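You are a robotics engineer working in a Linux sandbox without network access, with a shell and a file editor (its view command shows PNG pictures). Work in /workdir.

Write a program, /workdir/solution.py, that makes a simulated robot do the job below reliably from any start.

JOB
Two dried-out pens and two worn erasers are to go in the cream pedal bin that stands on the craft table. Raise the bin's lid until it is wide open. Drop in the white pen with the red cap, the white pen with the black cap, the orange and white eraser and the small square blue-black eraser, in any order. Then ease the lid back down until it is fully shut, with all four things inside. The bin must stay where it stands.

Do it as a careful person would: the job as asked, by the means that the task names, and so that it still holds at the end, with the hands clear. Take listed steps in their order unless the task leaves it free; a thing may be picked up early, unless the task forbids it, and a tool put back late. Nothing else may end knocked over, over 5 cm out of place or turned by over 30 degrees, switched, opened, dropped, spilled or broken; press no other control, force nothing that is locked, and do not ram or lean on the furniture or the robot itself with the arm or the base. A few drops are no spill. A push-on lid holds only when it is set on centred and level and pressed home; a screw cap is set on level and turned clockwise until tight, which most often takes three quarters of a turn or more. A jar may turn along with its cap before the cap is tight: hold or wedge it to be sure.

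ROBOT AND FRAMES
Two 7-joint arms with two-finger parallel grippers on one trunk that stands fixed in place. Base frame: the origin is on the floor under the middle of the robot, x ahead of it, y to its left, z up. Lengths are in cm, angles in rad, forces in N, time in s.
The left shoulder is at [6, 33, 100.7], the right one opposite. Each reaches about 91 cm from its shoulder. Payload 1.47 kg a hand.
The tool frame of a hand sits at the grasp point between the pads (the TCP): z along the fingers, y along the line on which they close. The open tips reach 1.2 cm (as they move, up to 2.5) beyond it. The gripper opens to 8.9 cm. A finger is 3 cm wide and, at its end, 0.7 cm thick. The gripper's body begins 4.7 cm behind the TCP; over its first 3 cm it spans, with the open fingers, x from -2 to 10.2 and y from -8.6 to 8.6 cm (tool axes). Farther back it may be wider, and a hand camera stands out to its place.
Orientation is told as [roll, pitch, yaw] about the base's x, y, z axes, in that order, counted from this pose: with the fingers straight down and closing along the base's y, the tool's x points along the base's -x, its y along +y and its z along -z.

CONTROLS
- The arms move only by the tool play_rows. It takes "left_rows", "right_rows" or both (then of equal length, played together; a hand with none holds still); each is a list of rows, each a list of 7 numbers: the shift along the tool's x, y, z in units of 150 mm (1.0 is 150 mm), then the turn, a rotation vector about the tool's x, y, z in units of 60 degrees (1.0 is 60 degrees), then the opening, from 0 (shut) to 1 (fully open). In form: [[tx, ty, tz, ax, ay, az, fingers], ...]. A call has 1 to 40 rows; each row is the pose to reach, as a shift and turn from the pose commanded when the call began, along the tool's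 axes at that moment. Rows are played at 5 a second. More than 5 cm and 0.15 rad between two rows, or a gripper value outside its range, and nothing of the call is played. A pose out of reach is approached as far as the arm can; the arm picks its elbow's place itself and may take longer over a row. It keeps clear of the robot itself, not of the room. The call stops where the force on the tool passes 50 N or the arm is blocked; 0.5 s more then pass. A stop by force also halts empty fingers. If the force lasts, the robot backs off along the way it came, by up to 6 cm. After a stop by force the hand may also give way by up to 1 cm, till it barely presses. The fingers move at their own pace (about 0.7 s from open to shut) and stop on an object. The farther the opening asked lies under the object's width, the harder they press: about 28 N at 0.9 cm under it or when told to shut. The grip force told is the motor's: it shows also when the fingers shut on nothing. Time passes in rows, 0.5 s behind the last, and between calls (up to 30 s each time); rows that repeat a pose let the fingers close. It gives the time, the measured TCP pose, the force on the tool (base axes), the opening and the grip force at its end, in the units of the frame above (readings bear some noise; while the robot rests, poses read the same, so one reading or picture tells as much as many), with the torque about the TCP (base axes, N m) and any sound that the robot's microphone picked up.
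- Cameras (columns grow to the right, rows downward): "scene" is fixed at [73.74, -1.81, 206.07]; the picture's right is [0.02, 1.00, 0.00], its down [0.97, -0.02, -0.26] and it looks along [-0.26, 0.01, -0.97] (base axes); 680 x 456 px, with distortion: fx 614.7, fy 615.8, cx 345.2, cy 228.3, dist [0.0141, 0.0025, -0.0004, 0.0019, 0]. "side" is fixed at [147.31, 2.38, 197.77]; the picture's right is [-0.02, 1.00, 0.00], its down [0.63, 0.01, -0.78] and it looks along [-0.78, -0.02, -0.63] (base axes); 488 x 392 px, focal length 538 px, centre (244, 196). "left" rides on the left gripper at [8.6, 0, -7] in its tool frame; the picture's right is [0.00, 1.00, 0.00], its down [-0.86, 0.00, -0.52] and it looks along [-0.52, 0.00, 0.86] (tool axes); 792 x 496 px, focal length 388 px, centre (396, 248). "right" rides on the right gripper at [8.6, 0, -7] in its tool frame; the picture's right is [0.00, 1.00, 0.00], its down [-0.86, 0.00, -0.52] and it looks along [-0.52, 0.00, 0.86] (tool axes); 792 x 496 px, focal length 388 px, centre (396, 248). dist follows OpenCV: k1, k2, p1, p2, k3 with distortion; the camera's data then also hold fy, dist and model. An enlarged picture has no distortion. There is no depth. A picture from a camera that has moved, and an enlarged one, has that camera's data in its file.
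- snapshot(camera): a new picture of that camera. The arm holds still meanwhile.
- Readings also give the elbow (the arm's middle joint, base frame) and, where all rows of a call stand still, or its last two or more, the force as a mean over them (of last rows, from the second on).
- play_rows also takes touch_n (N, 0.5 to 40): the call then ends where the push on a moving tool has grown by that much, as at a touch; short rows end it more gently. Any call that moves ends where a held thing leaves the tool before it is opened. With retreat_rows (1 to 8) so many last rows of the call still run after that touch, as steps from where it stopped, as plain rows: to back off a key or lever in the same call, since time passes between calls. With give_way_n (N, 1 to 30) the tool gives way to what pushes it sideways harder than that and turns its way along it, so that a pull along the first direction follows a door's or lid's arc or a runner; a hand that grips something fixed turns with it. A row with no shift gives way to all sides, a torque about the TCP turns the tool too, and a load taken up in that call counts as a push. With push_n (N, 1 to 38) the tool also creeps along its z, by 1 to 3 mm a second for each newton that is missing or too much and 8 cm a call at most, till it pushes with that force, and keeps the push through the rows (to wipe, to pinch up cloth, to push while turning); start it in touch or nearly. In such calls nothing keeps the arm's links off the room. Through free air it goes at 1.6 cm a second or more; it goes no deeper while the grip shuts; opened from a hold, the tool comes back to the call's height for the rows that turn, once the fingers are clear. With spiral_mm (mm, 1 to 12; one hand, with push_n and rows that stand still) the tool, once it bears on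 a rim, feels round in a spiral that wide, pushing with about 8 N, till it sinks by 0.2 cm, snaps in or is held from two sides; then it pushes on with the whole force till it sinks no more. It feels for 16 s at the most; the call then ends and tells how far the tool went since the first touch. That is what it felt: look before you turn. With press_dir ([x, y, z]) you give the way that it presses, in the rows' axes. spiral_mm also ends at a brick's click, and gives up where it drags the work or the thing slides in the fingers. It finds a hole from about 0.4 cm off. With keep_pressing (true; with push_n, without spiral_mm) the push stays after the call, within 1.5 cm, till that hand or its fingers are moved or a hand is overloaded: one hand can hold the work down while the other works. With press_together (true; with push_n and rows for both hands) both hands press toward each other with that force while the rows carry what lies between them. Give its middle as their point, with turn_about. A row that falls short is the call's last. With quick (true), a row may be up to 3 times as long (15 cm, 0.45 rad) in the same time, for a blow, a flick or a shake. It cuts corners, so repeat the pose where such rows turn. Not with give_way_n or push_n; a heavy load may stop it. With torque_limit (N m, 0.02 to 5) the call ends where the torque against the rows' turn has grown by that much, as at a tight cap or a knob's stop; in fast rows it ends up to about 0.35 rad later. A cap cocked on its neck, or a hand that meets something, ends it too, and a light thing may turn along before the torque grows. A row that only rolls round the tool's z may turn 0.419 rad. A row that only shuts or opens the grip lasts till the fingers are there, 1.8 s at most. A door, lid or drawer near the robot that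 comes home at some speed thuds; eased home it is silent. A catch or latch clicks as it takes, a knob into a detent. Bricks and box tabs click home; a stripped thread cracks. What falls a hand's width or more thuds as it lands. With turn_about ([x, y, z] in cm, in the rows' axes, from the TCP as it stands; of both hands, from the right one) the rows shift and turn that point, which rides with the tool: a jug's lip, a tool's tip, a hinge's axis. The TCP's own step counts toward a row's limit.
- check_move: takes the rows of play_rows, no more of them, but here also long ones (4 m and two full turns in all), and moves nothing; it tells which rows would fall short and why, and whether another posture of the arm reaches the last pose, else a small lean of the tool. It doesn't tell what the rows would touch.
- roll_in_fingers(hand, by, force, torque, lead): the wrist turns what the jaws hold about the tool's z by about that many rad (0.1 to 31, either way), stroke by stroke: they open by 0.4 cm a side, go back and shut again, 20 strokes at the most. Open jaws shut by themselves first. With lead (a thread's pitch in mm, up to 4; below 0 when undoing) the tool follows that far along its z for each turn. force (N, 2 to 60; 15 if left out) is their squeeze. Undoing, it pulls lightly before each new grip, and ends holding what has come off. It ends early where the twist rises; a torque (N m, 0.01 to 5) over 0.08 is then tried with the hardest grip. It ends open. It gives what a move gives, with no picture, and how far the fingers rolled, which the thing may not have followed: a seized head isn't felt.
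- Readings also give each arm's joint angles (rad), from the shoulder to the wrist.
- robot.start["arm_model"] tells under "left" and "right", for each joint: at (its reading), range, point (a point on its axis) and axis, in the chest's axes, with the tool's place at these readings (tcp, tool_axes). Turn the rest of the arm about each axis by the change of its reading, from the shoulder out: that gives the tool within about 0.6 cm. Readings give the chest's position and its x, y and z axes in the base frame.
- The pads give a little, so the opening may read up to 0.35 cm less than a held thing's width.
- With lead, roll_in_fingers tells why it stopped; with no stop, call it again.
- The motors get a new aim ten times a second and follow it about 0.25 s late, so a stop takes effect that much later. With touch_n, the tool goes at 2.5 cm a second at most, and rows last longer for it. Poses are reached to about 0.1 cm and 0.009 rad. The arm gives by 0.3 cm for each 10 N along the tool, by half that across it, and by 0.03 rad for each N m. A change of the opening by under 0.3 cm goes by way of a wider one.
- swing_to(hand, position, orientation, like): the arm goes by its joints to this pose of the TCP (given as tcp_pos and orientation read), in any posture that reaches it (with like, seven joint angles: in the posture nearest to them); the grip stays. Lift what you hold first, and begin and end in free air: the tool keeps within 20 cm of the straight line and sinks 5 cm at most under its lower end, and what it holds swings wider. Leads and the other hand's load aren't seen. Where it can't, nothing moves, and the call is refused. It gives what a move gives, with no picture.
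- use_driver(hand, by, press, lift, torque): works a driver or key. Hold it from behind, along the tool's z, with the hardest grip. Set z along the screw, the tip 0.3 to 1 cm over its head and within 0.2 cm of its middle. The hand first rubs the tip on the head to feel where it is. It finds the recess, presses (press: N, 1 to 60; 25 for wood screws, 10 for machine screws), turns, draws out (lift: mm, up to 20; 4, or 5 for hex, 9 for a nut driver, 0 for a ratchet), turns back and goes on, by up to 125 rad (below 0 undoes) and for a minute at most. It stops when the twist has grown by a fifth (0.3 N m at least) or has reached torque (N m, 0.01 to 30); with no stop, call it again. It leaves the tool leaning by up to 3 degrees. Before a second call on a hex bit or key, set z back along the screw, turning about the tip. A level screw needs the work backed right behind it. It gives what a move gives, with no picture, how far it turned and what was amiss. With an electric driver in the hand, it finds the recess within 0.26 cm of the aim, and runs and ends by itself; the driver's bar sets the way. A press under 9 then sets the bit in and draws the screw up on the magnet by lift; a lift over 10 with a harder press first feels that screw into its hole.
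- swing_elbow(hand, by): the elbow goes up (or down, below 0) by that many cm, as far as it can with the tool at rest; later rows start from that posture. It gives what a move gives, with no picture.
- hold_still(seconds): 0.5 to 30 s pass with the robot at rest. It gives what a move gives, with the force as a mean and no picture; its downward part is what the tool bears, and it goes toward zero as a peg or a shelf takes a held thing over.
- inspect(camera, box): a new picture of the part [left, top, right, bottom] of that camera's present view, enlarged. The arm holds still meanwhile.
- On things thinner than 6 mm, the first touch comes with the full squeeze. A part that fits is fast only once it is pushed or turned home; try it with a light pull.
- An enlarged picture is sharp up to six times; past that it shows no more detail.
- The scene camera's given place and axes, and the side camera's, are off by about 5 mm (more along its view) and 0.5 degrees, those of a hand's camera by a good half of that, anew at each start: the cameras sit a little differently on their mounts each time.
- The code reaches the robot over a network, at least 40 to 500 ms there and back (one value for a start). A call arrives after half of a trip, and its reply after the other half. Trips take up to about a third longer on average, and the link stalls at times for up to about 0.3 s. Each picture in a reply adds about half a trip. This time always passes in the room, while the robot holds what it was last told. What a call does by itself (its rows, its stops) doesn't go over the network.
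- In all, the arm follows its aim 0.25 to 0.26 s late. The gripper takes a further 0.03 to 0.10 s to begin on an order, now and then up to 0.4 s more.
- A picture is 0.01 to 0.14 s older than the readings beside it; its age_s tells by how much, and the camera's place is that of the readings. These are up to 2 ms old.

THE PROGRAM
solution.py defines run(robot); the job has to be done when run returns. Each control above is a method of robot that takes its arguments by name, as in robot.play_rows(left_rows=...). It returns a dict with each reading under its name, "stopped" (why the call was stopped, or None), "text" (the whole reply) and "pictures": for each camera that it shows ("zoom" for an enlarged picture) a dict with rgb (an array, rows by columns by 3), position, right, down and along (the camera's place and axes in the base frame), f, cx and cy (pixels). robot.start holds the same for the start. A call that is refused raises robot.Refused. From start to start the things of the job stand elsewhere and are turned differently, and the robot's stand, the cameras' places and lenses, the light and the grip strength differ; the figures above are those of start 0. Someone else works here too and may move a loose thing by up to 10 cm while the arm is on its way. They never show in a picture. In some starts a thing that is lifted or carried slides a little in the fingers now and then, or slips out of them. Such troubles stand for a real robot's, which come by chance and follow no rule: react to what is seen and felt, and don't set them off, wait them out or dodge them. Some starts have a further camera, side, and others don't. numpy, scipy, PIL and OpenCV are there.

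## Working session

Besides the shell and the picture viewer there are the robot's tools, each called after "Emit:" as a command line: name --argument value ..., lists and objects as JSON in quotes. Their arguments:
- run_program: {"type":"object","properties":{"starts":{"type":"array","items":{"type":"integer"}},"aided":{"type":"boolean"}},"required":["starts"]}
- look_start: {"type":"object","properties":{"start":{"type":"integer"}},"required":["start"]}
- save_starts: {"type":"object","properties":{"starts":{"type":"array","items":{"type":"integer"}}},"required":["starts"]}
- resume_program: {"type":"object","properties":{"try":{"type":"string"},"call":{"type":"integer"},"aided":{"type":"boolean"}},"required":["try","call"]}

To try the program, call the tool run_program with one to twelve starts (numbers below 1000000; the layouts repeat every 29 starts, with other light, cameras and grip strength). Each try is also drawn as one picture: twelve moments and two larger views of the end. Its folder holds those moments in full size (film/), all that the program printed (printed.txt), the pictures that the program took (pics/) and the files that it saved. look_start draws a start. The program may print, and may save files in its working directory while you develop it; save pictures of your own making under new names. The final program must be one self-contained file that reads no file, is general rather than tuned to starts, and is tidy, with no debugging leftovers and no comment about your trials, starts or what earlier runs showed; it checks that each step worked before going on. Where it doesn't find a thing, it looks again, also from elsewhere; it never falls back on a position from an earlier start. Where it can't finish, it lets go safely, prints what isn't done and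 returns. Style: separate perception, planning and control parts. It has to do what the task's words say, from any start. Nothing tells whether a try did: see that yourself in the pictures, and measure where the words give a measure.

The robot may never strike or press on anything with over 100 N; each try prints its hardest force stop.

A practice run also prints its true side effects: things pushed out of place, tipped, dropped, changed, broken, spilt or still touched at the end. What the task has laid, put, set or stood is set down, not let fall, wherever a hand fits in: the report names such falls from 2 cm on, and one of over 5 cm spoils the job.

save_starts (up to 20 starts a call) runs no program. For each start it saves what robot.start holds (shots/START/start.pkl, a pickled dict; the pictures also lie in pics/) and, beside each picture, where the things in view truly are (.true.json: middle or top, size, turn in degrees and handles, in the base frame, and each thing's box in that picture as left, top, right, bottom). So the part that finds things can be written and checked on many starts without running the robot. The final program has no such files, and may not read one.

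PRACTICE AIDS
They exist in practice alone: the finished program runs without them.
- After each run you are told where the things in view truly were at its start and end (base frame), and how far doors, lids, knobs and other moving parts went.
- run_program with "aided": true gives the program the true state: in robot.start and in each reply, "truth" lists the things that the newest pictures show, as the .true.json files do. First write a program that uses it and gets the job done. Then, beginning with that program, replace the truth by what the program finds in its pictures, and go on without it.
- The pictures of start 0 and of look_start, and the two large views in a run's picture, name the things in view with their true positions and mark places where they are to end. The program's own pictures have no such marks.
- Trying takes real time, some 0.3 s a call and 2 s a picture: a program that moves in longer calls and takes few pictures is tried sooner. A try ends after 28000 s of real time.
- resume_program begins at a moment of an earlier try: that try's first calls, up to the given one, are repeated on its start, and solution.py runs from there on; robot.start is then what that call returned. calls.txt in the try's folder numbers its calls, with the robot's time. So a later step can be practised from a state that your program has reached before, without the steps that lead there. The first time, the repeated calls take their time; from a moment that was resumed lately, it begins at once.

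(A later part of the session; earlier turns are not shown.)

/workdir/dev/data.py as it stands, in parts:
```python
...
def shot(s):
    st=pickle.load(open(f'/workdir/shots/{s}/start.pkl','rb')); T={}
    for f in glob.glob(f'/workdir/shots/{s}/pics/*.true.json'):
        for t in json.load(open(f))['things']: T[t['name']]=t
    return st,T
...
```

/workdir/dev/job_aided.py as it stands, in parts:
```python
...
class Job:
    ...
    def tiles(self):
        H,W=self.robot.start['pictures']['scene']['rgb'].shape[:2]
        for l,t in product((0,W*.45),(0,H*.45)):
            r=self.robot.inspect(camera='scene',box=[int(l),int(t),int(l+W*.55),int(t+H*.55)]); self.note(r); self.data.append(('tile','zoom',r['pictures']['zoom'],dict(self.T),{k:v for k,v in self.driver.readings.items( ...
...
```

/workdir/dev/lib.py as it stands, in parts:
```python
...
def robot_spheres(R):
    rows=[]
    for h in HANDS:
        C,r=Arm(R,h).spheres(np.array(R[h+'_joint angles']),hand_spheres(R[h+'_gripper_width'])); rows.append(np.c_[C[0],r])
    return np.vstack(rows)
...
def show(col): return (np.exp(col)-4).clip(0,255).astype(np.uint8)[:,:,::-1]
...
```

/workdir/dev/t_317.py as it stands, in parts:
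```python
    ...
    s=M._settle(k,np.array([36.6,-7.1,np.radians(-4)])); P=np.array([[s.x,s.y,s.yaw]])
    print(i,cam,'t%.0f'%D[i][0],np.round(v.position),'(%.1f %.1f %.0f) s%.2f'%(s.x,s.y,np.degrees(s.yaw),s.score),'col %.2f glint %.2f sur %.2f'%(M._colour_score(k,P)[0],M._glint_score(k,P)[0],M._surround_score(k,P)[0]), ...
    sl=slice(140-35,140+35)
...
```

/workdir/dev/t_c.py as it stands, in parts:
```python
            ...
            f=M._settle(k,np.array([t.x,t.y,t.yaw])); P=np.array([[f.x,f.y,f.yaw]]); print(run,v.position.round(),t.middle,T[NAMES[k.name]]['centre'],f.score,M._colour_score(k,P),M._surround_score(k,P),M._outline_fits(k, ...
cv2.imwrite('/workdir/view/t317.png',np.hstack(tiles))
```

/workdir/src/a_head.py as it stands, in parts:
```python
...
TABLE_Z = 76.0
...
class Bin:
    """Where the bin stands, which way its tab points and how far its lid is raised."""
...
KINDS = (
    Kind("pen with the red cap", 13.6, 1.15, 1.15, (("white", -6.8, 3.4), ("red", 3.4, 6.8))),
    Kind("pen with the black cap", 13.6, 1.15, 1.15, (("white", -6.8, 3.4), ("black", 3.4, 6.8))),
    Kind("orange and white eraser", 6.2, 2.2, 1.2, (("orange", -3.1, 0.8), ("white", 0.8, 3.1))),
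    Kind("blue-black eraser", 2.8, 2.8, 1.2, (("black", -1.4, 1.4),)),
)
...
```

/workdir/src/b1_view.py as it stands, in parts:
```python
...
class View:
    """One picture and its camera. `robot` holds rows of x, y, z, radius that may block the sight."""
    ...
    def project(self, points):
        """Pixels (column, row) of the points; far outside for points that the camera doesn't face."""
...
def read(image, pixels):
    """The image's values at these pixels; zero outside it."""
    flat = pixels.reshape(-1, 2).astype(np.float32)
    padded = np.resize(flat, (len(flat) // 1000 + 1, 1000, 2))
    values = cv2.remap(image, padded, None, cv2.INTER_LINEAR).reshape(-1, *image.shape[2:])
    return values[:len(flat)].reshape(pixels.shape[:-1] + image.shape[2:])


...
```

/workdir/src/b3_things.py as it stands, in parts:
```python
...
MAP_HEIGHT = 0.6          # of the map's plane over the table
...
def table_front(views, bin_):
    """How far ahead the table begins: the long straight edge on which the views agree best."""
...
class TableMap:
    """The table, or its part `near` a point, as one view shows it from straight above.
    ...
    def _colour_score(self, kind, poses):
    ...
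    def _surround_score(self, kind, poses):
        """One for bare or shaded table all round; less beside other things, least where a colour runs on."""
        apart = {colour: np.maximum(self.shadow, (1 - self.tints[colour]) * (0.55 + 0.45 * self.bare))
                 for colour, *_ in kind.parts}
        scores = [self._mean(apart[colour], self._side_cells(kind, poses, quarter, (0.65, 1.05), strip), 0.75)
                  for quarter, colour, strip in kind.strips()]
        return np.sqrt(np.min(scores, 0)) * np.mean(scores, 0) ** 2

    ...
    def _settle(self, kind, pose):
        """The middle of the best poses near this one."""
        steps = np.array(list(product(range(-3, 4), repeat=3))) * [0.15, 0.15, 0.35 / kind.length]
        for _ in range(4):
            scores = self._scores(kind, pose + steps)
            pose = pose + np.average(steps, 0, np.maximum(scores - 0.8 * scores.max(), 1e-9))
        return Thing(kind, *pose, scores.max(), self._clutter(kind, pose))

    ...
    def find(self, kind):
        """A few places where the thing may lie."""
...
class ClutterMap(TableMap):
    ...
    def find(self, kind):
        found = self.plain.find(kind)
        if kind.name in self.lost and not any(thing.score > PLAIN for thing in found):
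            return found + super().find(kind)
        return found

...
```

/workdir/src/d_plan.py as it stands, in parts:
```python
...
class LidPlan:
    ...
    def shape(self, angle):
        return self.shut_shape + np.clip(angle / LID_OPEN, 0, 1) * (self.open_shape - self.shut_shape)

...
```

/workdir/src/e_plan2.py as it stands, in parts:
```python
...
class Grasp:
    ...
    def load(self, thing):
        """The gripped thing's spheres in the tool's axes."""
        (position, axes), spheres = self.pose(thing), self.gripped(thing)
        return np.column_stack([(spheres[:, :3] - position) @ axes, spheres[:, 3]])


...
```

View /workdir/view/sheet.png

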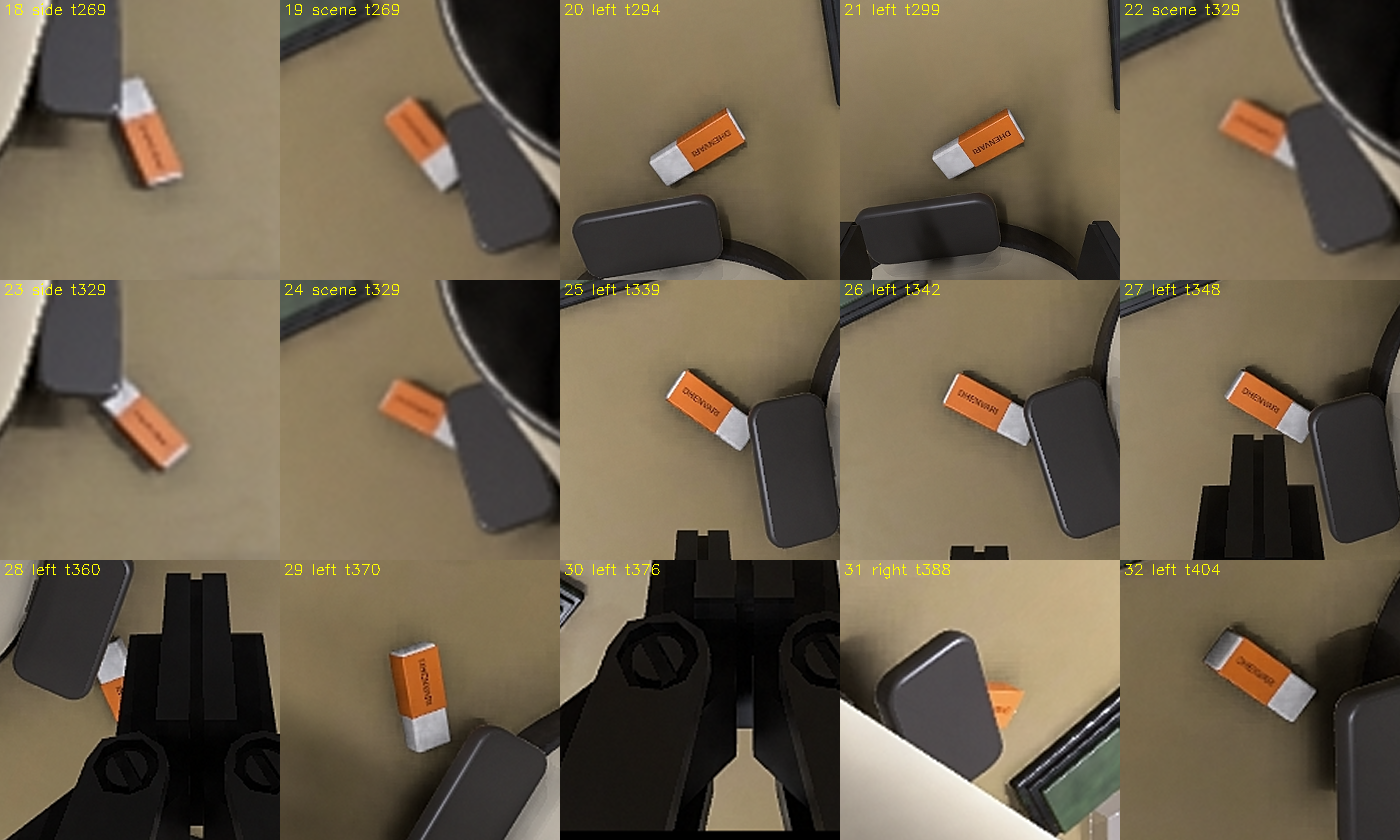

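```bash
cd /workdir; cat src/b2_bin.py; cd dev; export OMP_NUM_THREADS=1; cat > tr.py <<'E'
from lib import *
import pickle
class Trace:
    def __init__(s,run):
        s.D=pickle.load(open(f'/workdir/runs/{run}/trace.pkl','rb')); s.B=Bin(*[d[5] for d in s.D if d[5]][0])
        s.front=table_front([s.view(i)[0] for i in range(len(s.D)) if s.D[i][0]<0.1],s.B)
    def view(s,i):
        t,cam,p,R,pos,b=s.D[i]; p=dict(p); p['rgb']=cv2.imdecode(p['rgb'],1); v=View(p,robot_spheres({**shot(0)[0],**R})); v.position=pos
        return v,cam,Bin(*b) if b else s.B
E
cat > t_167.py <<'E'
from tr import *
T=Trace('052_start167'); k=KINDS[2]; tiles=[]; c=np.array([48.5,24.5,76])
for i in (19,20,23,24,25,26,27,29,32,37,54):
    v,cam,B=T.view(i); M=TableMap(v,B,T.front,c); F=[f for f in M.find(k) if np.hypot(f.x-c[0],f.y-c[1])<4]
    f=F[0] if F else M._settle(k,np.array([48.3,24.3,np.radians(-140)])); P=np.array([[f.x,f.y,f.yaw]])
    print(i,cam,bool(F),'(%.1f %.1f %.0f) s%.2f'%(f.x,f.y,np.degrees(f.yaw),f.score),'col %.2f sur %.2f'%(M._colour_score(k,P)[0],M._surround_score(k,P)[0]))
    sl=slice(140-37,140+38)
    im=show(read(v.colour,v.project(np.dstack([M.places,np.full(M.places.shape[:2],TABLE_Z+MAP_HEIGHT)]))))[sl,sl]
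    g=lambda a:np.repeat((a[sl,sl]*255).clip(0,255).astype(np.uint8)[...,None],3,2)
    m=im.copy(); m[M.seen[sl,sl]<1]//=2; m[...,0][M.seen[sl,sl]<1]+=90
    tiles.append(cv2.resize(np.vstack([m,g(M.tints['white']),g(M.tints['orange'])]),None,fx=2,fy=2))
cv2.imwrite('/workdir/view/t317.png',np.hstack(tiles))
E
python t_167.py
```

```text
# ---- The bin ---------------------------------------------------------------------------
# It is found by its edges: the lid's outline, the dark bands at its rim and foot, and the dark
# tab, pedal and hinge plate, which tell how it is turned.

ROUND = heading(np.linspace(0, 2 * np.pi, 48, endpoint=False))
# Radius and height over the hinge.
LID_PROFILE = np.array([(12.5, -0.3), (12.5, 0.7), (11.0, 2.2), (6.0, 3.7), (0.0, 4.2)])
# Radius, height, and whether the light side is above or below.
BAND_EDGES = ((12.35, TABLE_Z, -1), (12.3, TABLE_Z + 3.0, 1), (12.4, RIM_Z - 1.4, -1), (12.45, RIM_Z - 0.4, 1))
# Root, tip and half width, from the hinge.
TAB_PLATE = ((24.5, 0.0, 0.25), (27.05, 0.0, 0.25), 3.75)
PEDAL_PLATE = ((25.0, 0.0, PEDAL_Z - RIM_Z), (30.2, 0.0, PEDAL_Z - RIM_Z), PEDAL_HALF_WIDTH)
HINGE_PLATE = ((0.0, 0.0, 1.2), (-0.2, 0.0, -3.3), 3.3)
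YAWS = np.radians(np.arange(0.0, 360.0, 0.5))


def seen_edge_fit(view, slopes, points, along, outward=None):
    return edge_fit(view, slopes, points, along, outward) * read(view.open, view.project(points))


def round_edges_fit(view, slopes, places, shut):
    """For each place (N, 3) of the bin's axis: how well its round edges fit the picture."""
    edges = []
    for radius, height, light_side in BAND_EDGES if shut else BAND_EDGES[:3]:
        points = places[:, None] + radius * ROUND + height * UP
        edges.append((points, (unit(view.position - points) * ROUND).sum(-1) > 0.15, light_side * UP))
    for before, (radius, height), after in zip(LID_PROFILE, LID_PROFILE[1:], LID_PROFILE[2:]) if shut else ():
        points = places[:, None] + radius * ROUND + (RIM_Z + height) * UP
        facing = [((view.position - points) * (rise * ROUND - spread * UP)).sum(-1) > 0
                  for spread, rise in ((radius, height) - before, after - (radius, height))]
        edges.append((points, facing[0] != facing[1], None))
    if not shut:
        mouth = places[:, None] + 12.4 * ROUND + (RIM_Z - 0.4) * UP
        edges.append((mouth, (unit(view.position - mouth) * ROUND).sum(-1) < 0.15, None))
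    total = np.zeros(len(places))
    for points, shown, outward in edges:
        place, azimuth = np.nonzero(shown)
        if len(place):
            fit = seen_edge_fit(view, slopes, points[shown], np.cross(UP, ROUND)[azimuth], outward)
            total += np.bincount(place, fit, len(places))
    return total / len(ROUND)


def behind_bin(view, bin_, points):
    """Whether the bin's body hides the points."""
    start, way = (points - bin_.foot)[..., :2], (view.position - points)[..., :2]
    last = np.clip((RIM_Z + 1.0 - points[..., 2]) / np.maximum(view.position[2] - points[..., 2], 1e-3), 0, 1)
    share = np.clip(-(start * way).sum(-1) / (way ** 2).sum(-1), 0, last)
    return np.linalg.norm(start + share[..., None] * way, axis=-1) < BIN_RADIUS - 0.1


def hinged_frames(bin_, yaws, lids):
    """Origins (N, 1, 3) and axes as rows (N, 3, 3) of frames on the hinge, for these yaws and lid angles."""
    yaws, lids = (np.atleast_1d(angles) for angles in np.broadcast_arrays(yaws, lids))
    origins = np.array([bin_.x, bin_.y, RIM_Z]) - BIN_RADIUS * heading(yaws)
    return origins[:, None], (turn(np.outer(yaws, UP)) @ turn(np.outer(lids, [0, -1, 0]))).transpose(0, 2, 1)


def plate_fit(view, slopes, bin_, plate, frames):
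    """For each frame: how well the sides and the end of a dark plate fit the picture."""
    (root, tip, half_width), (origins, axes) = (np.array(part) for part in plate), frames
    reach, across = unit(tip - root), np.array([0.0, 1.0, 0.0])
    outline = [(root + share * (tip - root) + side * half_width * across, reach, side * across)
               for side, share in product((-1, 1), np.linspace(0.1, 0.8, 5))]
    outline += [(tip + share * half_width * across, across, reach) for share in np.linspace(-0.8, 0.8, 6)]
    points, along, outward = (np.array(part) @ axes for part in zip(*outline))
    points, face = points + origins, (np.cross(reach, across) @ axes)[:, None]
    shown = ~behind_bin(view, bin_, points) & (np.abs((unit(view.position - points) * face).sum(-1)) > 0.15)
    return (seen_edge_fit(view, slopes, points, along, outward) * shown).mean(1)


def lid_fit(view, slopes, bin_, frames):
    """For each frame of the lid: how well its edge and its tab fit the picture."""
    origins, axes = frames
    fits = [seen_edge_fit(view, slopes, origins + (BIN_RADIUS * ROUND + [BIN_RADIUS, 0, height]) @ axes,
                          np.cross(UP, ROUND) @ axes) for height in LID_PROFILE[:2, 1]]
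    return np.maximum(*fits).mean(1) + plate_fit(view, slopes, bin_, TAB_PLATE, frames)


def yaw_fit(view, bin_):
    """For each of YAWS: how well the parts that tell the bin's turn fit the picture."""
    slopes, level = view.slopes(1.2), hinged_frames(bin_, YAWS, 0.0)
    if bin_.lid:
        return lid_fit(view, slopes, bin_, hinged_frames(bin_, YAWS, bin_.lid))
    return sum(plate_fit(view, slopes, bin_, plate, level) for plate in (TAB_PLATE, PEDAL_PLATE, HINGE_PLATE))


def spot_bin(views, lid):
    """Where the bin roughly stands, by a search of the whole table; None if nothing like it shows."""
    places = grid(np.arange(30.0, 95.0), np.arange(-55.0, 56.0), 0.0).reshape(-1, 3)
    middle = np.array([55.0, 0.0, RIM_Z - 15.0])
    fit = sum(round_edges_fit(view, view.slopes(0.45 * view.scale(middle)), places, not lid) for view in views)
    best = places[fit.argmax()]
    rival = fit[np.linalg.norm(places - best, axis=1) > 5.0].max()
    return Bin(best[0], best[1], 0.0, lid) if fit.max() > 1.3 * rival else None


def bin_as_seen(view, bin_):
    """The bin at the place where this picture has it, and how well that fits."""
    place = np.array([bin_.x, bin_.y, 0.0])
    for step, count in ((0.25, 8), (0.06, 5)):
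        steps = step * np.arange(-count, count + 1)
        places = place + grid(steps, steps, 0.0).reshape(-1, 3)
        slopes = view.slopes(max(0.8, 0.7 * step * view.scale(bin_.hinge)))
        fit = round_edges_fit(view, slopes, places, not bin_.lid)
        place = places[fit.argmax()]
    return replace(bin_, x=place[0], y=place[1]), fit.max()


def measure_bin(views, bin_):
    """The bin by all these pictures, the near ones counting most; and by how much its turn beats any other."""
    places, weights, fit = [], [], np.zeros(len(YAWS))
    for view in views:
        seen, quality = bin_as_seen(view, bin_)
        places.append((seen.x, seen.y))
        weights.append(1e-6 + ramp(quality, 0.1, 0.3) / np.linalg.norm(view.position - bin_.foot - 30 * UP) ** 2)
        fit += yaw_fit(view, seen)
    best = YAWS[fit.argmax()]
    offsets = wrapped(YAWS - best)
    peak = np.maximum(0, fit - 0.8 * fit.max()) * (np.abs(offsets) < 0.15) + 1e-12
    lead = fit.max() - fit[np.abs(offsets) > 0.4].max()
    return Bin(*np.average(places, 0, weights), best + np.average(offsets, weights=peak), bin_.lid), lead


def lid_angle(view, bin_):
    """How far the lid is raised, by a picture from above: the bin's mouth is dark unless the lid is on it."""
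    def light(points):
        pixels = view.project(points)
        return np.median(read(view.colour, pixels)[read(past_lid, pixels) > 0.5])

    raised = replace(bin_, lid=LID_OPEN)
    past_lid = view.open_past(bin_bodies(raised)[2:])
    mouth = bin_.foot + (RIM_Z - TABLE_Z) * UP + np.linspace(2.0, 10.0, 5)[:, None, None] * ROUND
    if light(mouth) > light(bin_.foot + 25.0 * ROUND) - 0.7:
        return 0.0
    seen, angles = bin_as_seen(view, raised)[0], np.radians(np.arange(50.0, 106.0))
    return angles[lid_fit(view, view.slopes(1.2), seen, hinged_frames(seen, seen.yaw, angles)).argmax()]


def bin_has_moved(before, after, bin_):
    """Whether the bin's edges have left their places between two pictures of a fixed camera."""
    seen = bin_as_seen(before, bin_)[0]
    old, new = (round_edges_fit(view, view.slopes(0.8), np.array([[seen.x, seen.y, 0.0]]), not bin_.lid)[0]
                for view in (before, after))
    return new < 0.85 * old


def bin_has_gained(before, after, bin_):
    """Whether something has come to lie on the open bin's floor between two pictures from above."""
    beside = sum(after.open_past([bin_.foot + 11.0 * ROUND + height * UP]) for height in (BIN_FLOOR, RIM_Z - TABLE_Z))
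    shown = (before.open * after.open_past(bin_bodies(bin_)[2:]) > 0.99) & (beside == 0)
    change = cv2.GaussianBlur((after.colour - before.colour).mean(-1), (0, 0), 1.5)[shown]
    return shown.any() and (np.abs(change - np.median(change)) > 0.2).sum() > 2.0 * after.scale(bin_.foot) ** 2


def bin_bodies(bin_):
    """The bin's wall, pedal, lid and tab as convex bodies, each given by its corners."""
    wall = bin_.foot + np.vstack([(BIN_RADIUS + 0.3) * ROUND + height * UP for height in (0, RIM_Z - TABLE_Z)])
    pedal = np.array(list(product((BIN_RADIUS - 1, PEDAL_END + 0.4), (-PEDAL_HALF_WIDTH - 0.2, PEDAL_HALF_WIDTH + 0.2),
                                  (1.0, PEDAL_Z - TABLE_Z + 0.2))))
    lid = np.vstack([(radius + 0.4) * ROUND + height * UP for radius, height in LID_PROFILE])
    tab = np.array(list(product((BIN_RADIUS - 1, TAB_END + 0.3), (-TAB_HALF_WIDTH, TAB_HALF_WIDTH), (-0.3, 0.7))))
    on_lid = [bin_.hinge + (part + [BIN_RADIUS, 0, 0]) @ bin_.lid_axes().T for part in (lid, tab)]
    return [wall, bin_.foot + pedal @ bin_.axes.T, *on_lid]
19 scene True (48.3 24.3 197) s0.56 col 0.81 sur 0.69
20 left True (48.1 23.7 197) s0.66 col 0.89 sur 0.72
23 side True (48.2 24.5 217) s0.44 col 0.61 sur 0.72
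24 scene True (48.8 24.3 213) s0.28 col 0.31 sur 0.70
25 left True (48.7 23.6 219) s0.36 col 0.49 sur 0.73
26 left True (48.7 23.7 219) s0.39 col 0.52 sur 0.73
27 left True (49.3 23.9 219) s0.18 col 0.22 sur 0.68
29 left True (48.4 23.4 217) s0.50 col 0.70 sur 0.72
32 left True (49.5 24.1 44) s0.30 col 0.37 sur 0.78
37 left True (48.5 23.5 213) s0.28 col 0.30 sur 0.72
54 left True (49.0 23.7 220) s0.40 col 0.55 sur 0.73
```

View /workdir/view/t317.png

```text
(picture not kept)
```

```bash
cd /workdir; cat dev/x_lid5.py; sed -n 105,127p runs/052_start162/calls.txt | tr '\n' ';'; grep -n "def lid_way_is_clear" -A14 src/d_plan.py
```

```text
def run(robot):
    driver=Driver(robot); bin_,views=find_bin(driver); pilot=Pilot(driver,bin_); lid=LidWork(pilot); lid.measure(views)
    plan=next(p for p in pilot.plans(plan_lid,True) if pilot.reach(p,p.opening(0)+FORK_SPARE))
    h=plan.hand; b=pilot.bin; out=[]
    driver.line(h,*plan.pose(b,0),touch=4); driver.grip(h,plan.opening(0))
    def go(an,o,touch=None):
        t=driver.thuds; an=np.radians(an); driver.play(h,[plan.pose(b,a) for a in an],o,touch=touch); return driver.thuds-t
    for name,o,n in (('pinch 1deg/s',0.3,22),('loose 1deg/s',1.5,22),('loose 1.6deg/s',1.5,14)):
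        out=[]
        for i in range(36):
            a=go([5,11,18,24,30,24,18,12,8,5.5,4.5,4.5,4.5],[o]*13)
            out.append('ab'[a] if a else go(np.linspace(4.5,0,n+1)[1:],o))
        print(name,''.join(map(str,out)),driver.readings[h+'_contact_force'],driver.opening(h))
105 273.4 s play_rows;106 274.6 s swing_to;107 274.9 s snapshot;108 279.9 s play_rows;109 280.1 s snapshot;110 282.4 s play_rows;111 285.6 s play_rows;112 287.4 s play_rows;113 290.6 s play_rows;114 296.6 s play_rows;115 297.8 s swing_to;116 302.2 s play_rows;117 304.2 s play_rows;118 306.2 s play_rows;119 313.0 s play_rows;120 313.3 s snapshot;121 317.2 s play_rows;122 319.7 s play_rows;123 321.0 s swing_elbow;124 325.9 s play_rows;125 327.0 s swing_elbow;126 330.6 s play_rows;127 332.0 s play_rows;368:def lid_way_is_clear(space, q, plan, raising):
369-    """Whether the arm can follow the plan from the posture that it has really come to."""
370-    arm, hand = space.arm, hand_spheres(3.0, fingers=False)
371-    for angle, back in LID_STATIONS[::-1] if raising else LID_STATIONS:
372-        q, reached = arm.solve(q, *plan.pose(space.bin, angle, back), steps=6)
373-        gap = replace(space, bin=replace(space.bin, lid=angle), hand=hand).clearance(q)
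374-        if not (reached & (gap > 0.0) & (arm.range_left(q) > 0.04)).all():
375-            return False
376-    return True
```

```bash
cd /workdir; cat src/e_plan2.py
```

```text
# ---- Picking and dropping --------------------------------------------------------------

GRASP_SPARE = 2.4         # the fingers come down this much wider than the thing
TIP_HEIGHT = 0.15         # of the lowest finger corner over the table
LOOK_BACK = 9.0           # from the grasp, where the hand takes its last look
FEEL_BACK = 6.0           # from the grasp, where the hand begins to feel its way
DROP_BACK = 9.0           # at the most from the drop, where the hand comes and goes
PAD = np.array(list(product(np.linspace(-1.4, 1.4, 15), (0.0,), np.linspace(-2.0, 0.0, 11))))    # from its tip


class Grasp:
    """A way to take a thing, told relative to the thing so that it can follow a new sighting.

    The fingers close across the thing, turned by so many `quarter` turns. `shape` holds five shares,
    from -1 to 1, of the most that they stand askew, pitch, leave the middle, roll and come down narrower."""

    def __init__(self, kind, quarter, shape):
        self.kind, self.quarter, self.shape = kind, quarter, shape
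        width, depth = (kind.length, kind.width) if quarter % 2 else (max(kind.width, kind.height), kind.length)
        self.skew, pitch, off = shape[:3] * [0.5 if kind.is_block else 0.7, 0.85, max(0.9, depth / 3)]
        cos, sin = np.cos(self.skew), np.abs(np.sin(self.skew))
        self.thinnest = kind.length if quarter % 2 else min(kind.width, kind.height)
        self.span = min((width + 2 * FINGER_HALF_WIDTH * sin) / cos, width * cos + depth * sin)
        self.opening = min(FULL_OPENING, round(2 * (self.span + GRASP_SPARE - abs(shape[4]))) / 2)
        roll = shape[3] * (0.25 if kind.is_pen else 0.4) / (self.span + 1.9)      # both tips stay low on the thing
        upright = turn(UP * (quarter * np.pi / 2 + self.skew)) @ FINGERS_DOWN
        self.axes = upright @ turn([0, pitch, 0]) @ turn([roll, 0, 0])
        self.grip_point = off * heading(quarter * np.pi / 2)
        self.shift = self.grip_point + self._over_grip_point(max(width - 0.3, 1.8))
        self.entry_back = (SAFE_Z - TABLE_Z + 1.0) / -self.axes[2, 2]     # from here the hand is over everything
        oddness = np.abs(shape) @ [1.0, 0.3, 0.6, 0.7, 0.5]
        self.cost = 0.3 * max(0, self.thinnest - kind.width) + 3 * pitch ** 2 + 3 * oddness * (1 + oddness)

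    def _over_grip_point(self, shut):
        """Where the TCP stands, so that the tips pass just over the table and the pads' low part meets the thing."""
        drops = [np.abs(self.axes[2]) @ [FINGER_HALF_WIDTH, opening / 2 + FINGER_THICKNESS, tip_reach(opening)]
                 for opening in (shut, self.opening)]
        height = TIP_HEIGHT + max(drops)
        pad = (PAD + [0, 0, tip_reach(shut)]) @ self.axes.T
        touch = pad[pad[:, 2] <= max(0.8 * self.kind.height - height, pad[:, 2].min())].mean(0)
        return np.array([-touch[0], -touch[1], height])

    def varied(self, spread, rng):
        change = spread * rng.normal(size=5) * (rng.random(5) < 0.5)
        return Grasp(self.kind, self.quarter, np.clip(self.shape + change, -1, 1))

    def holds(self, opening):
        """Whether the fingers stand as far apart as they do on the thing, flat or on its edge."""
        return self.thinnest - 0.6 < opening < self.span + 0.6

    def pose(self, thing, back=0.0):
        spin = turn(UP * thing.yaw)
        return [thing.x, thing.y, TABLE_Z] + spin @ (self.shift - back * self.axes[:, 2]), spin @ self.axes

    def gripped(self, thing):
        """The thing's spheres once the fingers have turned it square to themselves."""
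        x, y, _ = thing.middle + (turn(UP * thing.yaw) - turn(UP * (thing.yaw + self.skew))) @ self.grip_point
        return replace(thing, x=x, y=y, yaw=thing.yaw + self.skew).spheres()

    def load(self, thing):
        """The gripped thing's spheres in the tool's axes."""
        (position, axes), spheres = self.pose(thing), self.gripped(thing)
        return np.column_stack([(spheres[:, :3] - position) @ axes, spheres[:, 3]])


def random_grasps(kind, count, rng):
    """Mostly plain grasps; along the thing too, where the fingers open that far."""
    quarters = rng.choice([0, 2] if kind.is_pen else [0, 1, 2, 3], count)
    shapes = rng.uniform(-1, 1, (count, 5)) * (rng.random((count, 5)) < [0.3, 0.75, 0.3, 0.3, 0.1])
    return [Grasp(kind, quarter, shape) for quarter, shape in zip(quarters, shapes)]


def entry_poses(grasps, thing):
    return [np.array(part) for part in zip(*(grasp.pose(thing, grasp.entry_back) for grasp in grasps))]


def clutter_cost(grasp, thing):
    """How much the low parts of the hand, and the thing as it is turned, would stand over other things."""
    position, axes = grasp.pose(thing)
    hand = hand_spheres(grasp.opening)
    spheres = np.vstack([np.column_stack([position + hand[:, :3] @ axes.T, hand[:, 3]]),
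                         grasp.gripped(thing) * [1, 1, 1, 0.3]])
    beside = np.linalg.norm(spheres[:, None, :2] - thing.clutter, axis=-1).min(1, initial=np.inf) - spheres[:, 3]
    weight = np.interp(spheres[:, 2] - spheres[:, 3] - TABLE_Z, [1.5, 3.0, 6.0, 10.0], [12.0, 5.0, 2.0, 0.0])
    return float((weight * np.clip(1.0 - beside, 0, 1.5)).max())


def rate_approach(space, q, grasps, thing, backs):
    """Follows the grasps through these distances (steps, N) from the thing. Over NO_WAY where that fails."""
    arm = space.arm
    positions, axes = (np.array(part) for part in zip(*(grasp.pose(thing) for grasp in grasps)))
    openings = np.array([grasp.opening for grasp in grasps])
    loads = np.array([grasp.gripped(thing) for grasp in grasps])
    load_gap = min(0.5 + thing.kind.width / 2, bin_distance(space.bin, thing.spheres()[:, :3]).min() - 0.1)
    worst, sound = np.full((len(q), 3), np.inf), np.ones(len(q), bool)
    for back in backs:
        shifts = -np.reshape(back, (-1, 1)) * axes[:, :, 2]
        q, good = track(arm, q, positions + shifts, axes)
        gap = np.empty(len(q))
        for opening in set(openings):
            low = replace(space, hand=hand_spheres(opening), hand_floor=TABLE_Z - 1.0)
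            gap[openings == opening] = low.clearance(q[openings == opening])
        worst = np.minimum(worst, np.column_stack([gap, arm.range_left(q), arm.agility(q)]))
        sound &= good & (bin_distance(space.bin, loads[..., :3] + shifts[:, None]).min(1) > load_gap)
    cost = np.maximum(0, [2.0, 0.35, 0.08] - worst) @ [4, 10, 60]
    return cost + NO_WAY * (2 * ~sound + (worst[:, 0] < 0.5) + (worst[:, 2] < 0.025))


def grasp_still_fits(space, q, grasp, planned, seen, back):
    """Whether a grasp that was planned for one sighting does for a newer one, from `back` on down."""
    return (seen.distance(planned) < 3.0 and abs(seen.yaw - planned.yaw) < 0.35
            and clutter_cost(grasp, seen) < clutter_cost(grasp, planned) + 5.0
            and rate_approach(space, q[None], [grasp], seen, np.linspace(back, 0, 7))[0] < NO_WAY)


@dataclass(frozen=True)
class DropPlan:
    cost: float
    entry: np.ndarray     # TCP over the bin
    position: np.ndarray  # TCP in the bin's mouth
    axes: np.ndarray
    posture: np.ndarray   # at the entry
    route: list = None    # from over the thing to the entry


def plan_drop(space, now, load, rng):
    """Ways for this arm to hold its load well inside the bin's mouth, the best first."""
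    count, arm, bin_ = 700, space.arm, space.bin
    toward = np.arctan2(*(bin_.foot - arm.points[0])[1::-1]) + rng.normal(0, 0.7, count)
    lean = rng.uniform(0, 1.25, count)
    axes = (turn(heading(toward - np.pi / 2) * lean[:, None]) @ FINGERS_DOWN
            @ turn(UP * rng.uniform(-np.pi, np.pi, (count, 1))))
    height = rng.uniform(-7, 0, count) + 6 * np.maximum(0, lean - 0.6)
    middles = bin_.foot + UP * (RIM_Z - TABLE_Z + height[:, None]) + heading(bin_.yaw) * rng.uniform(0, 2.5, (count, 1))
    positions = middles - axes @ load[:, :3].mean(0)
    entries = positions + np.clip(5.0 - height[:, None], 3.0, DROP_BACK) * unit(UP - axes[:, :, 2])
    side_by_side = np.flatnonzero(np.abs(axes[:, 2, 1]) < 0.5)     # else the load may stay on the lower finger
    q, index = postures_for(arm, now, entries[side_by_side], axes[side_by_side], rng, tries=3)
    if not len(q):
        return []
    index, at_entry, worst, sound = side_by_side[index], q, np.full((len(q), 3), np.inf), np.ones(len(q), bool)
    for share in np.linspace(0, 1, 4):
        q, good = track(arm, q, entries[index] + share * (positions - entries)[index], axes[index])
        worst = np.minimum(worst, np.column_stack([space.clearance(q), arm.range_left(q), arm.agility(q)]))
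        sound &= good
    cost = (0.6 * posture_cost(arm, at_entry, now) + 0.15 * (height[index] + 7) + lean[index] ** 2
            + np.maximum(0, [3.0, 0.3, 0.05] - worst) @ [1.5, 10, 60])
    cost[~sound | (worst[:, 0] < 1.2) | (worst[:, 2] < 0.025)] = np.inf
    return [DropPlan(cost[i], entries[index[i]], positions[index[i]], axes[index[i]], at_entry[i])
            for i in np.argsort(cost)[:4] if np.isfinite(cost[i])]


def plan_carry(space, front, posture, grasp, thing, rng):
    """Drops for the thing as this grasp holds it, the best first; the promising ones with their routes."""
    load, plans = grasp.load(thing), []
    holding, open_ = (replace(space, hand=hand_spheres(opening, load)) for opening in (grasp.thinnest, grasp.opening))
    for drop in plan_drop(open_, posture, load, rng):
        may_win = all(drop.cost + LOW_RISK < plan.cost for plan in plans)
        route, risk = plan_loaded_route(holding, front, posture, drop.posture, rng) if may_win else (None, NO_WAY)
        plans.append(replace(drop, cost=drop.cost + risk, route=route))
    return sorted(plans, key=lambda plan: plan.cost)


@dataclass(frozen=True)
class PickPlan:
    cost: float
    hand: str
    grasp: Grasp
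    posture: np.ndarray   # at the entry, over the thing
    drops: list


def rate_grasps(space, now, q, grasps, thing, tried):
    """The cost of each grasp from its posture at the entry. Tool axes like those in `tried` cost more."""
    axes = entry_poses(grasps, thing)[1]
    backs = np.linspace(1, 0, 7)[:, None] * [grasp.entry_back for grasp in grasps]
    own = {grasp: grasp.cost + clutter_cost(grasp, thing) for grasp in set(grasps)}
    again = sum(3.0 * (np.linalg.norm(turn_vector(axes @ old.T), axis=1) < 0.3) for old in tried)
    return (rate_approach(space, q, grasps, thing, backs) + [own[grasp] for grasp in grasps] + again
            + 0.5 * posture_cost(space.arm, q, now))


def plan_pick(space, now, thing, tried, front, rng):
    """Ways for this arm to take the thing and bring it into the bin, the best first.

    Random grasps are rated, and the best ones are varied and rated again for a few rounds."""
    arm, grasps, rated = space.arm, random_grasps(thing.kind, 400, rng), []
    q, index = postures_for(arm, now, *entry_poses(grasps, thing), rng, tries=3)
    for _ in range(7 if len(q) else 0):
        grasps = [grasps[i] for i in index]
        cost = rate_grasps(space, now, q, grasps, thing, tried)
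        order = np.argsort(cost)[:30]
        rated += [(cost[i], grasps[i], q[i]) for i in order if cost[i] < NO_WAY]
        if cost.min() < 2.0:
            break
        parents, spreads = np.repeat(order, 8), np.tile(np.linspace(0, 1, 8), len(order))
        grasps = [grasps[i].varied(0.35 * spread, rng) for i, spread in zip(parents, spreads)]
        q, reached = arm.solve(q[parents] + 0.2 * spreads[:, None] * rng.normal(size=(len(parents), 7)),
                               *entry_poses(grasps, thing), steps=15, margin=RANGE_MARGIN + 0.1)
        q, index = q[reached], np.flatnonzero(reached)
    plans, chosen = [], []
    for cost, grasp, posture in sorted(rated, key=lambda entry: entry[0]):
        wanted = len(plans) < 2 or (len(plans) < 4 and all(cost + 4.0 < plan.cost for plan in plans))
        if wanted and len(chosen) < 6 and all(np.abs(posture - other).max() > 0.5 for other in chosen):
            chosen.append(posture)
            drops = plan_carry(space, front, posture, grasp, thing, rng)
            plans += [PickPlan(cost + drops[0].cost, arm.hand, grasp, posture, drops)] if drops else []
    return sorted(plans, key=lambda plan: plan.cost)


# ---- Looking and parking ---------------------------------------------------------------

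@dataclass(frozen=True)
class LookPlan:
    cost: float
    hand: str
    posture: np.ndarray


def plan_look(space, now, target, distance, around, rng):
    """Postures in which the hand's camera faces the target past its fingers, steeply if it can.

    `around` is the direction from the target in which the camera should stand."""
    count, arm = 300, space.arm
    off, steep = rng.normal(0, 0.9, count), rng.uniform(0.6, 1.5, count)
    sights = -heading(around + off) * np.cos(steep)[:, None] - UP * np.sin(steep)[:, None]
    places = target - sights * distance * rng.uniform(0.85, 1.15, (count, 1))
    in_tool = tool_axes(turn([0, 0.12, 0]) @ HAND_CAMERA_ALONG, np.array([1.0, 0, 0]))
    axes = np.array([tool_axes(sight, rng.normal(size=3)) @ in_tool.T for sight in sights])
    q, index = postures_for(arm, now, places - axes @ HAND_CAMERA_PLACE, axes, rng, tries=2)
    if not len(q):
        return []
    on_line = places[index, None] + np.linspace(0.15, 0.9, 6)[:, None] * (target - places[index])[:, None]
    unseen = sphere_gaps(on_line, np.full(6, 3.0), *arm.spheres(q, NO_SPHERES)).min((1, 2)) < 0
    unseen |= bin_distance(space.bin, on_line).min(1) < 0.3
    cost = 0.5 * posture_cost(arm, q, now) + 1.5 * off[index] ** 2 + 10 * np.maximum(0, 1.2 - steep[index]) ** 2
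    cost[unseen | (space.clearance(q) < 4.0) | (arm.agility(q) < 0.06)] = np.inf
    return [LookPlan(cost[i], arm.hand, q[i]) for i in np.argsort(cost)[:4] if np.isfinite(cost[i])]


def survey_places(bin_, near):
    """Places to look at, round the bin and farther out on the table, those nearest to `near` first."""
    places = np.vstack([bin_.foot + 21.0 * ROUND[::8], grid([45.0, 72.0], [-46.0, 46.0], TABLE_Z).reshape(-1, 3)])
    return list(places[np.argsort(np.linalg.norm(places - near, axis=1))])


def parking_posture(arm, bin_):
    """The rest posture, turned outward till it is well clear of the open lid."""
    postures = arm.turned_out([0.35, 0.6, 0.85])
    gaps = Space(arm, replace(bin_, lid=LID_OPEN), NO_SPHERES, hand_spheres(FULL_OPENING)).clearance(postures)
    return postures[int(np.minimum(gaps, 5.0).argmax())]
```

```bash
cd /workdir; cat > solution.py <<'E'
def run(robot):
    s=robot.start
    print(s['t'],'THUD' if 'thud' in s['text'] else 'quiet',s['right_tcp_pos'],s['right_orientation'],s['right_contact_force'],s['right_gripper_width'],s['right_grasp_force'],s['right_joint angles'])
    print([(t['name'],t.get('now')) for t in s.get('truth',[]) if 'bin lid' in t['name']])
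E
```

```text
(no output)
```

Emit:
resume_program --try "052_start162" --call 135 --aided true

```text
start 162: the program ran to its end; ended at 359 s after 0 calls; force stops 0; side effects: bin lid is still touched; picture: runs/053_start162/film.png
truly, at the start (base frame, cm): pedal bin lid middle [59.9, -30.0, 112.3], turned to -0.0 degrees (shut 0.0, open 94.0); eraser middle [63.5, -13.4, 76.6], turned 17.0 degrees; pedal bin middle [60.0, -30.0, 93.2], turned -90.0 degrees; navy eraser block middle [47.1, -51.5, 76.6], turned 123.0 degrees; black fine liner middle [42.1, -49.7, 76.6], turned 0.0 degrees; red fine liner middle [41.0, 1.4, 76.6], turned 0.0 degrees; pedal middle [45.0, -30.0, 79.9], turned to -0.0 degrees (shut 0.0, open 6.0)
truly, at the end (base frame, cm): pedal bin lid middle [60.0, -30.0, 112.8], turned to 2.3 degrees (shut 0.0, open 94.0); eraser middle [57.0, -27.3, 79.0], turned -46.0 degrees; pedal bin middle [60.0, -30.0, 93.2], turned -90.0 degrees; navy eraser block middle [57.3, -28.8, 80.1], turned -124.0 degrees; black fine liner middle [61.1, -28.6, 79.0], turned -46.0 degrees; red fine liner middle [64.2, -34.5, 79.0], turned 133.0 degrees; pedal middle [45.0, -30.0, 79.9], turned to -0.0 degrees (shut 0.0, open 6.0); black fine liner cap middle [65.0, -24.8, 79.0], turned -46.0 degrees; red fine liner cap middle [68.2, -30.8, 79.1], turned 133.0 degrees
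truly, parts that move: pedal bin lid turns from 0 (shut) to 94 (open) degrees: -0 at the start, -0 to 94 on the way, 2.3 at the end; pedal turns from 0 (shut) to 6 (open) degrees: -0 at the start, -0 to -0 on the way, -0 at the end; heat tool switch slides from 0 (shut) to 8 (open) mm: 0 at the start, 0 to 0 on the way, 0 at the end; stamp cleaner pump slides from 0 (shut) to 6 (open) mm: -0 at the start, -0 to -0 on the way, -0 at the end
358.5 quiet [45.07, -34.08, 113.36] [1.367, 0.066, -0.347] [-0.6, -0.9, -1.2] 1.84 0.2 [1.103, -1.48, -1.164, 2.37, -0.065, 0.939, -2.646]
[('pedal bin lid', 2.3)]
```

Emit:
resume_program --try "052_start162" --call 136 --aided true

```text
start 162: the program ran to its end; ended at 360 s after 0 calls; force stops 0; side effects: bin lid is still touched; picture: runs/054_start162/film.png
truly, at the start (base frame, cm): pedal bin lid middle [59.9, -30.0, 112.3], turned to -0.0 degrees (shut 0.0, open 94.0); eraser middle [63.5, -13.4, 76.6], turned 17.0 degrees; pedal bin middle [60.0, -30.0, 93.2], turned -90.0 degrees; navy eraser block middle [47.1, -51.5, 76.6], turned 123.0 degrees; black fine liner middle [42.1, -49.7, 76.6], turned 0.0 degrees; red fine liner middle [41.0, 1.4, 76.6], turned 0.0 degrees; pedal middle [45.0, -30.0, 79.9], turned to -0.0 degrees (shut 0.0, open 6.0)
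truly, at the end (base frame, cm): pedal bin lid middle [60.0, -30.0, 113.1], turned to 3.4 degrees (shut 0.0, open 94.0); pedal bin middle [60.0, -30.0, 93.2], turned -90.0 degrees; pedal middle [45.0, -30.0, 79.9], turned to -0.0 degrees (shut 0.0, open 6.0)
truly, parts that move: pedal bin lid turns from 0 (shut) to 94 (open) degrees: -0 at the start, -0 to 3.4 on the way, 3.4 at the end; pedal turns from 0 (shut) to 6 (open) degrees: -0 at the start, -0 to -0 on the way, -0 at the end
359.9 quiet [45.06, -34.14, 113.33] [1.37, 0.064, -0.347] [1.4, -1.9, 0.2] 0.72 19.6 [1.101, -1.484, -1.166, 2.374, -0.065, 0.935, -2.649]
[('pedal bin lid', 3.4)]
```

Emit:
resume_program --try "052_start162" --call 137 --aided true

```text
start 162: the program ran to its end; ended at 369 s after 0 calls; force stops 0; side effects: bin lid is still touched; picture: runs/055_start162/film.png
truly, at the start (base frame, cm): pedal bin lid middle [59.9, -30.0, 112.3], turned to -0.0 degrees (shut 0.0, open 94.0); eraser middle [63.5, -13.4, 76.6], turned 17.0 degrees; pedal bin middle [60.0, -30.0, 93.2], turned -90.0 degrees; navy eraser block middle [47.1, -51.5, 76.6], turned 123.0 degrees; black fine liner middle [42.1, -49.7, 76.6], turned 0.0 degrees; red fine liner middle [41.0, 1.4, 76.6], turned 0.0 degrees; pedal middle [45.0, -30.0, 79.9], turned to -0.0 degrees (shut 0.0, open 6.0)
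truly, at the end (base frame, cm): pedal bin lid middle [59.9, -30.0, 112.3], turned to -0.0 degrees (shut 0.0, open 94.0); pedal bin middle [60.0, -30.0, 93.2], turned -90.0 degrees; pedal middle [45.0, -30.0, 79.9], turned to -0.0 degrees (shut 0.0, open 6.0)
truly, parts that move: pedal bin lid turns from 0 (shut) to 94 (open) degrees: -0 at the start, -0 to 3.4 on the way, -0 at the end; pedal turns from 0 (shut) to 6 (open) degrees: -0 at the start, -0 to -0 on the way, -0 at the end
368.7 THUD [44.9, -33.95, 111.69] [1.361, -0.004, -0.366] [0.4, 0.6, 7.1] 0.8 3.4 [1.068, -1.506, -1.19, 2.429, -0.11, 0.892, -2.707]
[('pedal bin lid', -0.0)]
```

```bash
cd /workdir; cat > solution.py <<'E'
import numpy as np
from scipy.spatial.transform import Rotation as Ro
def run(robot):
    s=robot.start; P0=np.array(s['right_tcp_pos']); A0=Ro.from_euler('xyz',s['right_orientation']).as_matrix()@np.diag([-1.,1,-1])
    yaw=np.radians(180.9); h=np.array([np.cos(yaw),np.sin(yaw),0]); H=np.array([60.37,-29.95,110.9])-12.5*h; ax=np.cross(h,[0,0,1.])
    def pose(a): R=Ro.from_rotvec(ax*np.radians(a-4)).as_matrix(); return H+R@(P0-H),R@A0
    cur=[4.0]
    def go(an,op,touch=12):
        o,f=pose(cur[0]); op=np.broadcast_to(op,len(an))
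        rows=[[*((pose(a)[0]-o)@f/15),*(Ro.from_matrix(f.T@pose(a)[1]).as_rotvec()/np.radians(60)),w/8.87] for a,w in zip(an,op)]
        r=robot.play_rows(right_rows=np.array(rows).tolist(),touch_n=touch); cur[0]=an[-1]
        return ('T' if 'thud' in r['text'] else '-')+('S' if r['stopped'] else '')+'%.0f/%.2f'%(r['right_grasp_force'],r['right_gripper_width'])
    down=np.linspace(4,-0.1,41)[1:]
    for name,op in (('constant',.527),('growing .03',.527+np.linspace(0,.03,40)),('shrinking .03',.527-np.linspace(0,.03,40)),('growing .1',.527+np.linspace(0,.1,40)),('constant',.527)):
        out=[]
        for i in range(6):
            out.append(go(down,op))
            go([1,3,5,7,5,4,4],1.84); go([4,4],.527)
        print(name,*out)
    for name,op in (('stand growing',.527+np.linspace(0,.03,40)),):
        print(name,*[go([4],w) for w in op[::4]])
E
```

```text
(no output)
```

Emit:
resume_program --try "052_start162" --call 136 --aided true

```text
start 162: the program ran to its end; ended at 766 s after 100 calls; force stops 0; side effects: bin lid is still touched; picture: runs/056_start162/film.png
truly, at the start (base frame, cm): pedal bin lid middle [59.9, -30.0, 112.3], turned to -0.0 degrees (shut 0.0, open 94.0); eraser middle [63.5, -13.4, 76.6], turned 17.0 degrees; pedal bin middle [60.0, -30.0, 93.2], turned -90.0 degrees; navy eraser block middle [47.1, -51.5, 76.6], turned 123.0 degrees; black fine liner middle [42.1, -49.7, 76.6], turned 0.0 degrees; red fine liner middle [41.0, 1.4, 76.6], turned 0.0 degrees; pedal middle [45.0, -30.0, 79.9], turned to -0.0 degrees (shut 0.0, open 6.0)
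truly, at the end (base frame, cm): pedal bin lid middle [60.0, -30.0, 113.1], turned to 3.6 degrees (shut 0.0, open 94.0); pedal bin middle [60.0, -30.0, 93.2], turned -90.0 degrees; pedal middle [45.0, -29.9, 79.9], turned to -0.0 degrees (shut 0.0, open 6.0)
truly, parts that move: pedal bin lid turns from 0 (shut) to 94 (open) degrees: -0 at the start, -0 to 4.1 on the way, 3.6 at the end; pedal turns from 0 (shut) to 6 (open) degrees: -0 at the start, -0 to -0 on the way, -0 at the end
constant -19/0.67 -19/0.71 -19/0.70 -20/0.66 -S4/0.75 -5/0.75
growing .03 -6/0.70 -6/0.66 -6/0.73 -5/0.68 -6/0.70 -6/0.72
shrinking .03 -7/0.70 -20/0.67 -20/0.69 -4/0.71 -20/0.68 -4/0.68
growing .1 -3/0.67 -4/0.66 -20/0.65 -3/0.67 -19/0.67 -4/0.67
constant -5/0.67 -21/0.69 -3/0.70 -6/0.69 -20/0.67 -4/0.66
stand growing -6/0.73 -6/0.73 -6/0.73 -6/0.73 -6/0.73 -6/0.73 -6/0.73 -6/0.73 -6/0.73 -6/0.73
```

```bash
cd /workdir; n=0; for d in runs/0*; do if grep -q "FORK_PINCH" $d/solution.py 2>/dev/null && grep -q -E "^Done|Not done" $d/printed.txt; then n=$((n+1)); grep -l "gently" $d/printed.txt; fi; done; echo total $n
cat > solution.py <<'E'
import numpy as np
from scipy.spatial.transform import Rotation as Ro
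def run(robot):
    s=robot.start; P0=np.array(s['right_tcp_pos']); A0=Ro.from_euler('xyz',s['right_orientation']).as_matrix()@np.diag([-1.,1,-1])
    yaw=np.radians(180.9); h=np.array([np.cos(yaw),np.sin(yaw),0]); H=np.array([60.37,-29.95,110.9])-12.5*h; ax=np.cross(h,[0,0,1.])
    def pose(a): R=Ro.from_rotvec(ax*np.radians(a-4)).as_matrix(); return H+R@(P0-H),R@A0
    cur=[4.0]; rng=np.random.default_rng(1)
    def go(an,op):
        o,f=pose(cur[0]); op=np.broadcast_to(op,len(an))
        rows=[[*((pose(a)[0]-o)@f/15),*(Ro.from_matrix(f.T@pose(a)[1]).as_rotvec()/np.radians(60)),w/8.87] for a,w in zip(an,op)]
        r=robot.play_rows(right_rows=np.array(rows).tolist()); cur[0]=an[-1]; return r
    for name,op,rate in (('pinch',.527,.5),('pinch x2',.527,1.),('pinch x3',.527,1.5),('firm',.1,.5),('firm x2',.1,1.),('firm x3',.1,1.5),('loose',1.84,.5),('loose x2',1.84,1.),('loose x3',1.84,1.5)):
        out=[]
        for i in range(24):
            top=3.6+.4*rng.random(); go([max(cur[0],2),top,top],1.84); go([top,top],op)
            r=go(np.linspace(top,.1,int(5*(top-.1)/rate)+1)[1:],op); g=r['right_grasp_force']
            out.append('T' if 'thud' in r['text'] else '.' if g<10 else ':')
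        print(name,''.join(out),r['right_contact_force'],g)
E
```

```text
runs/052_start162/printed.txt
total 87
```

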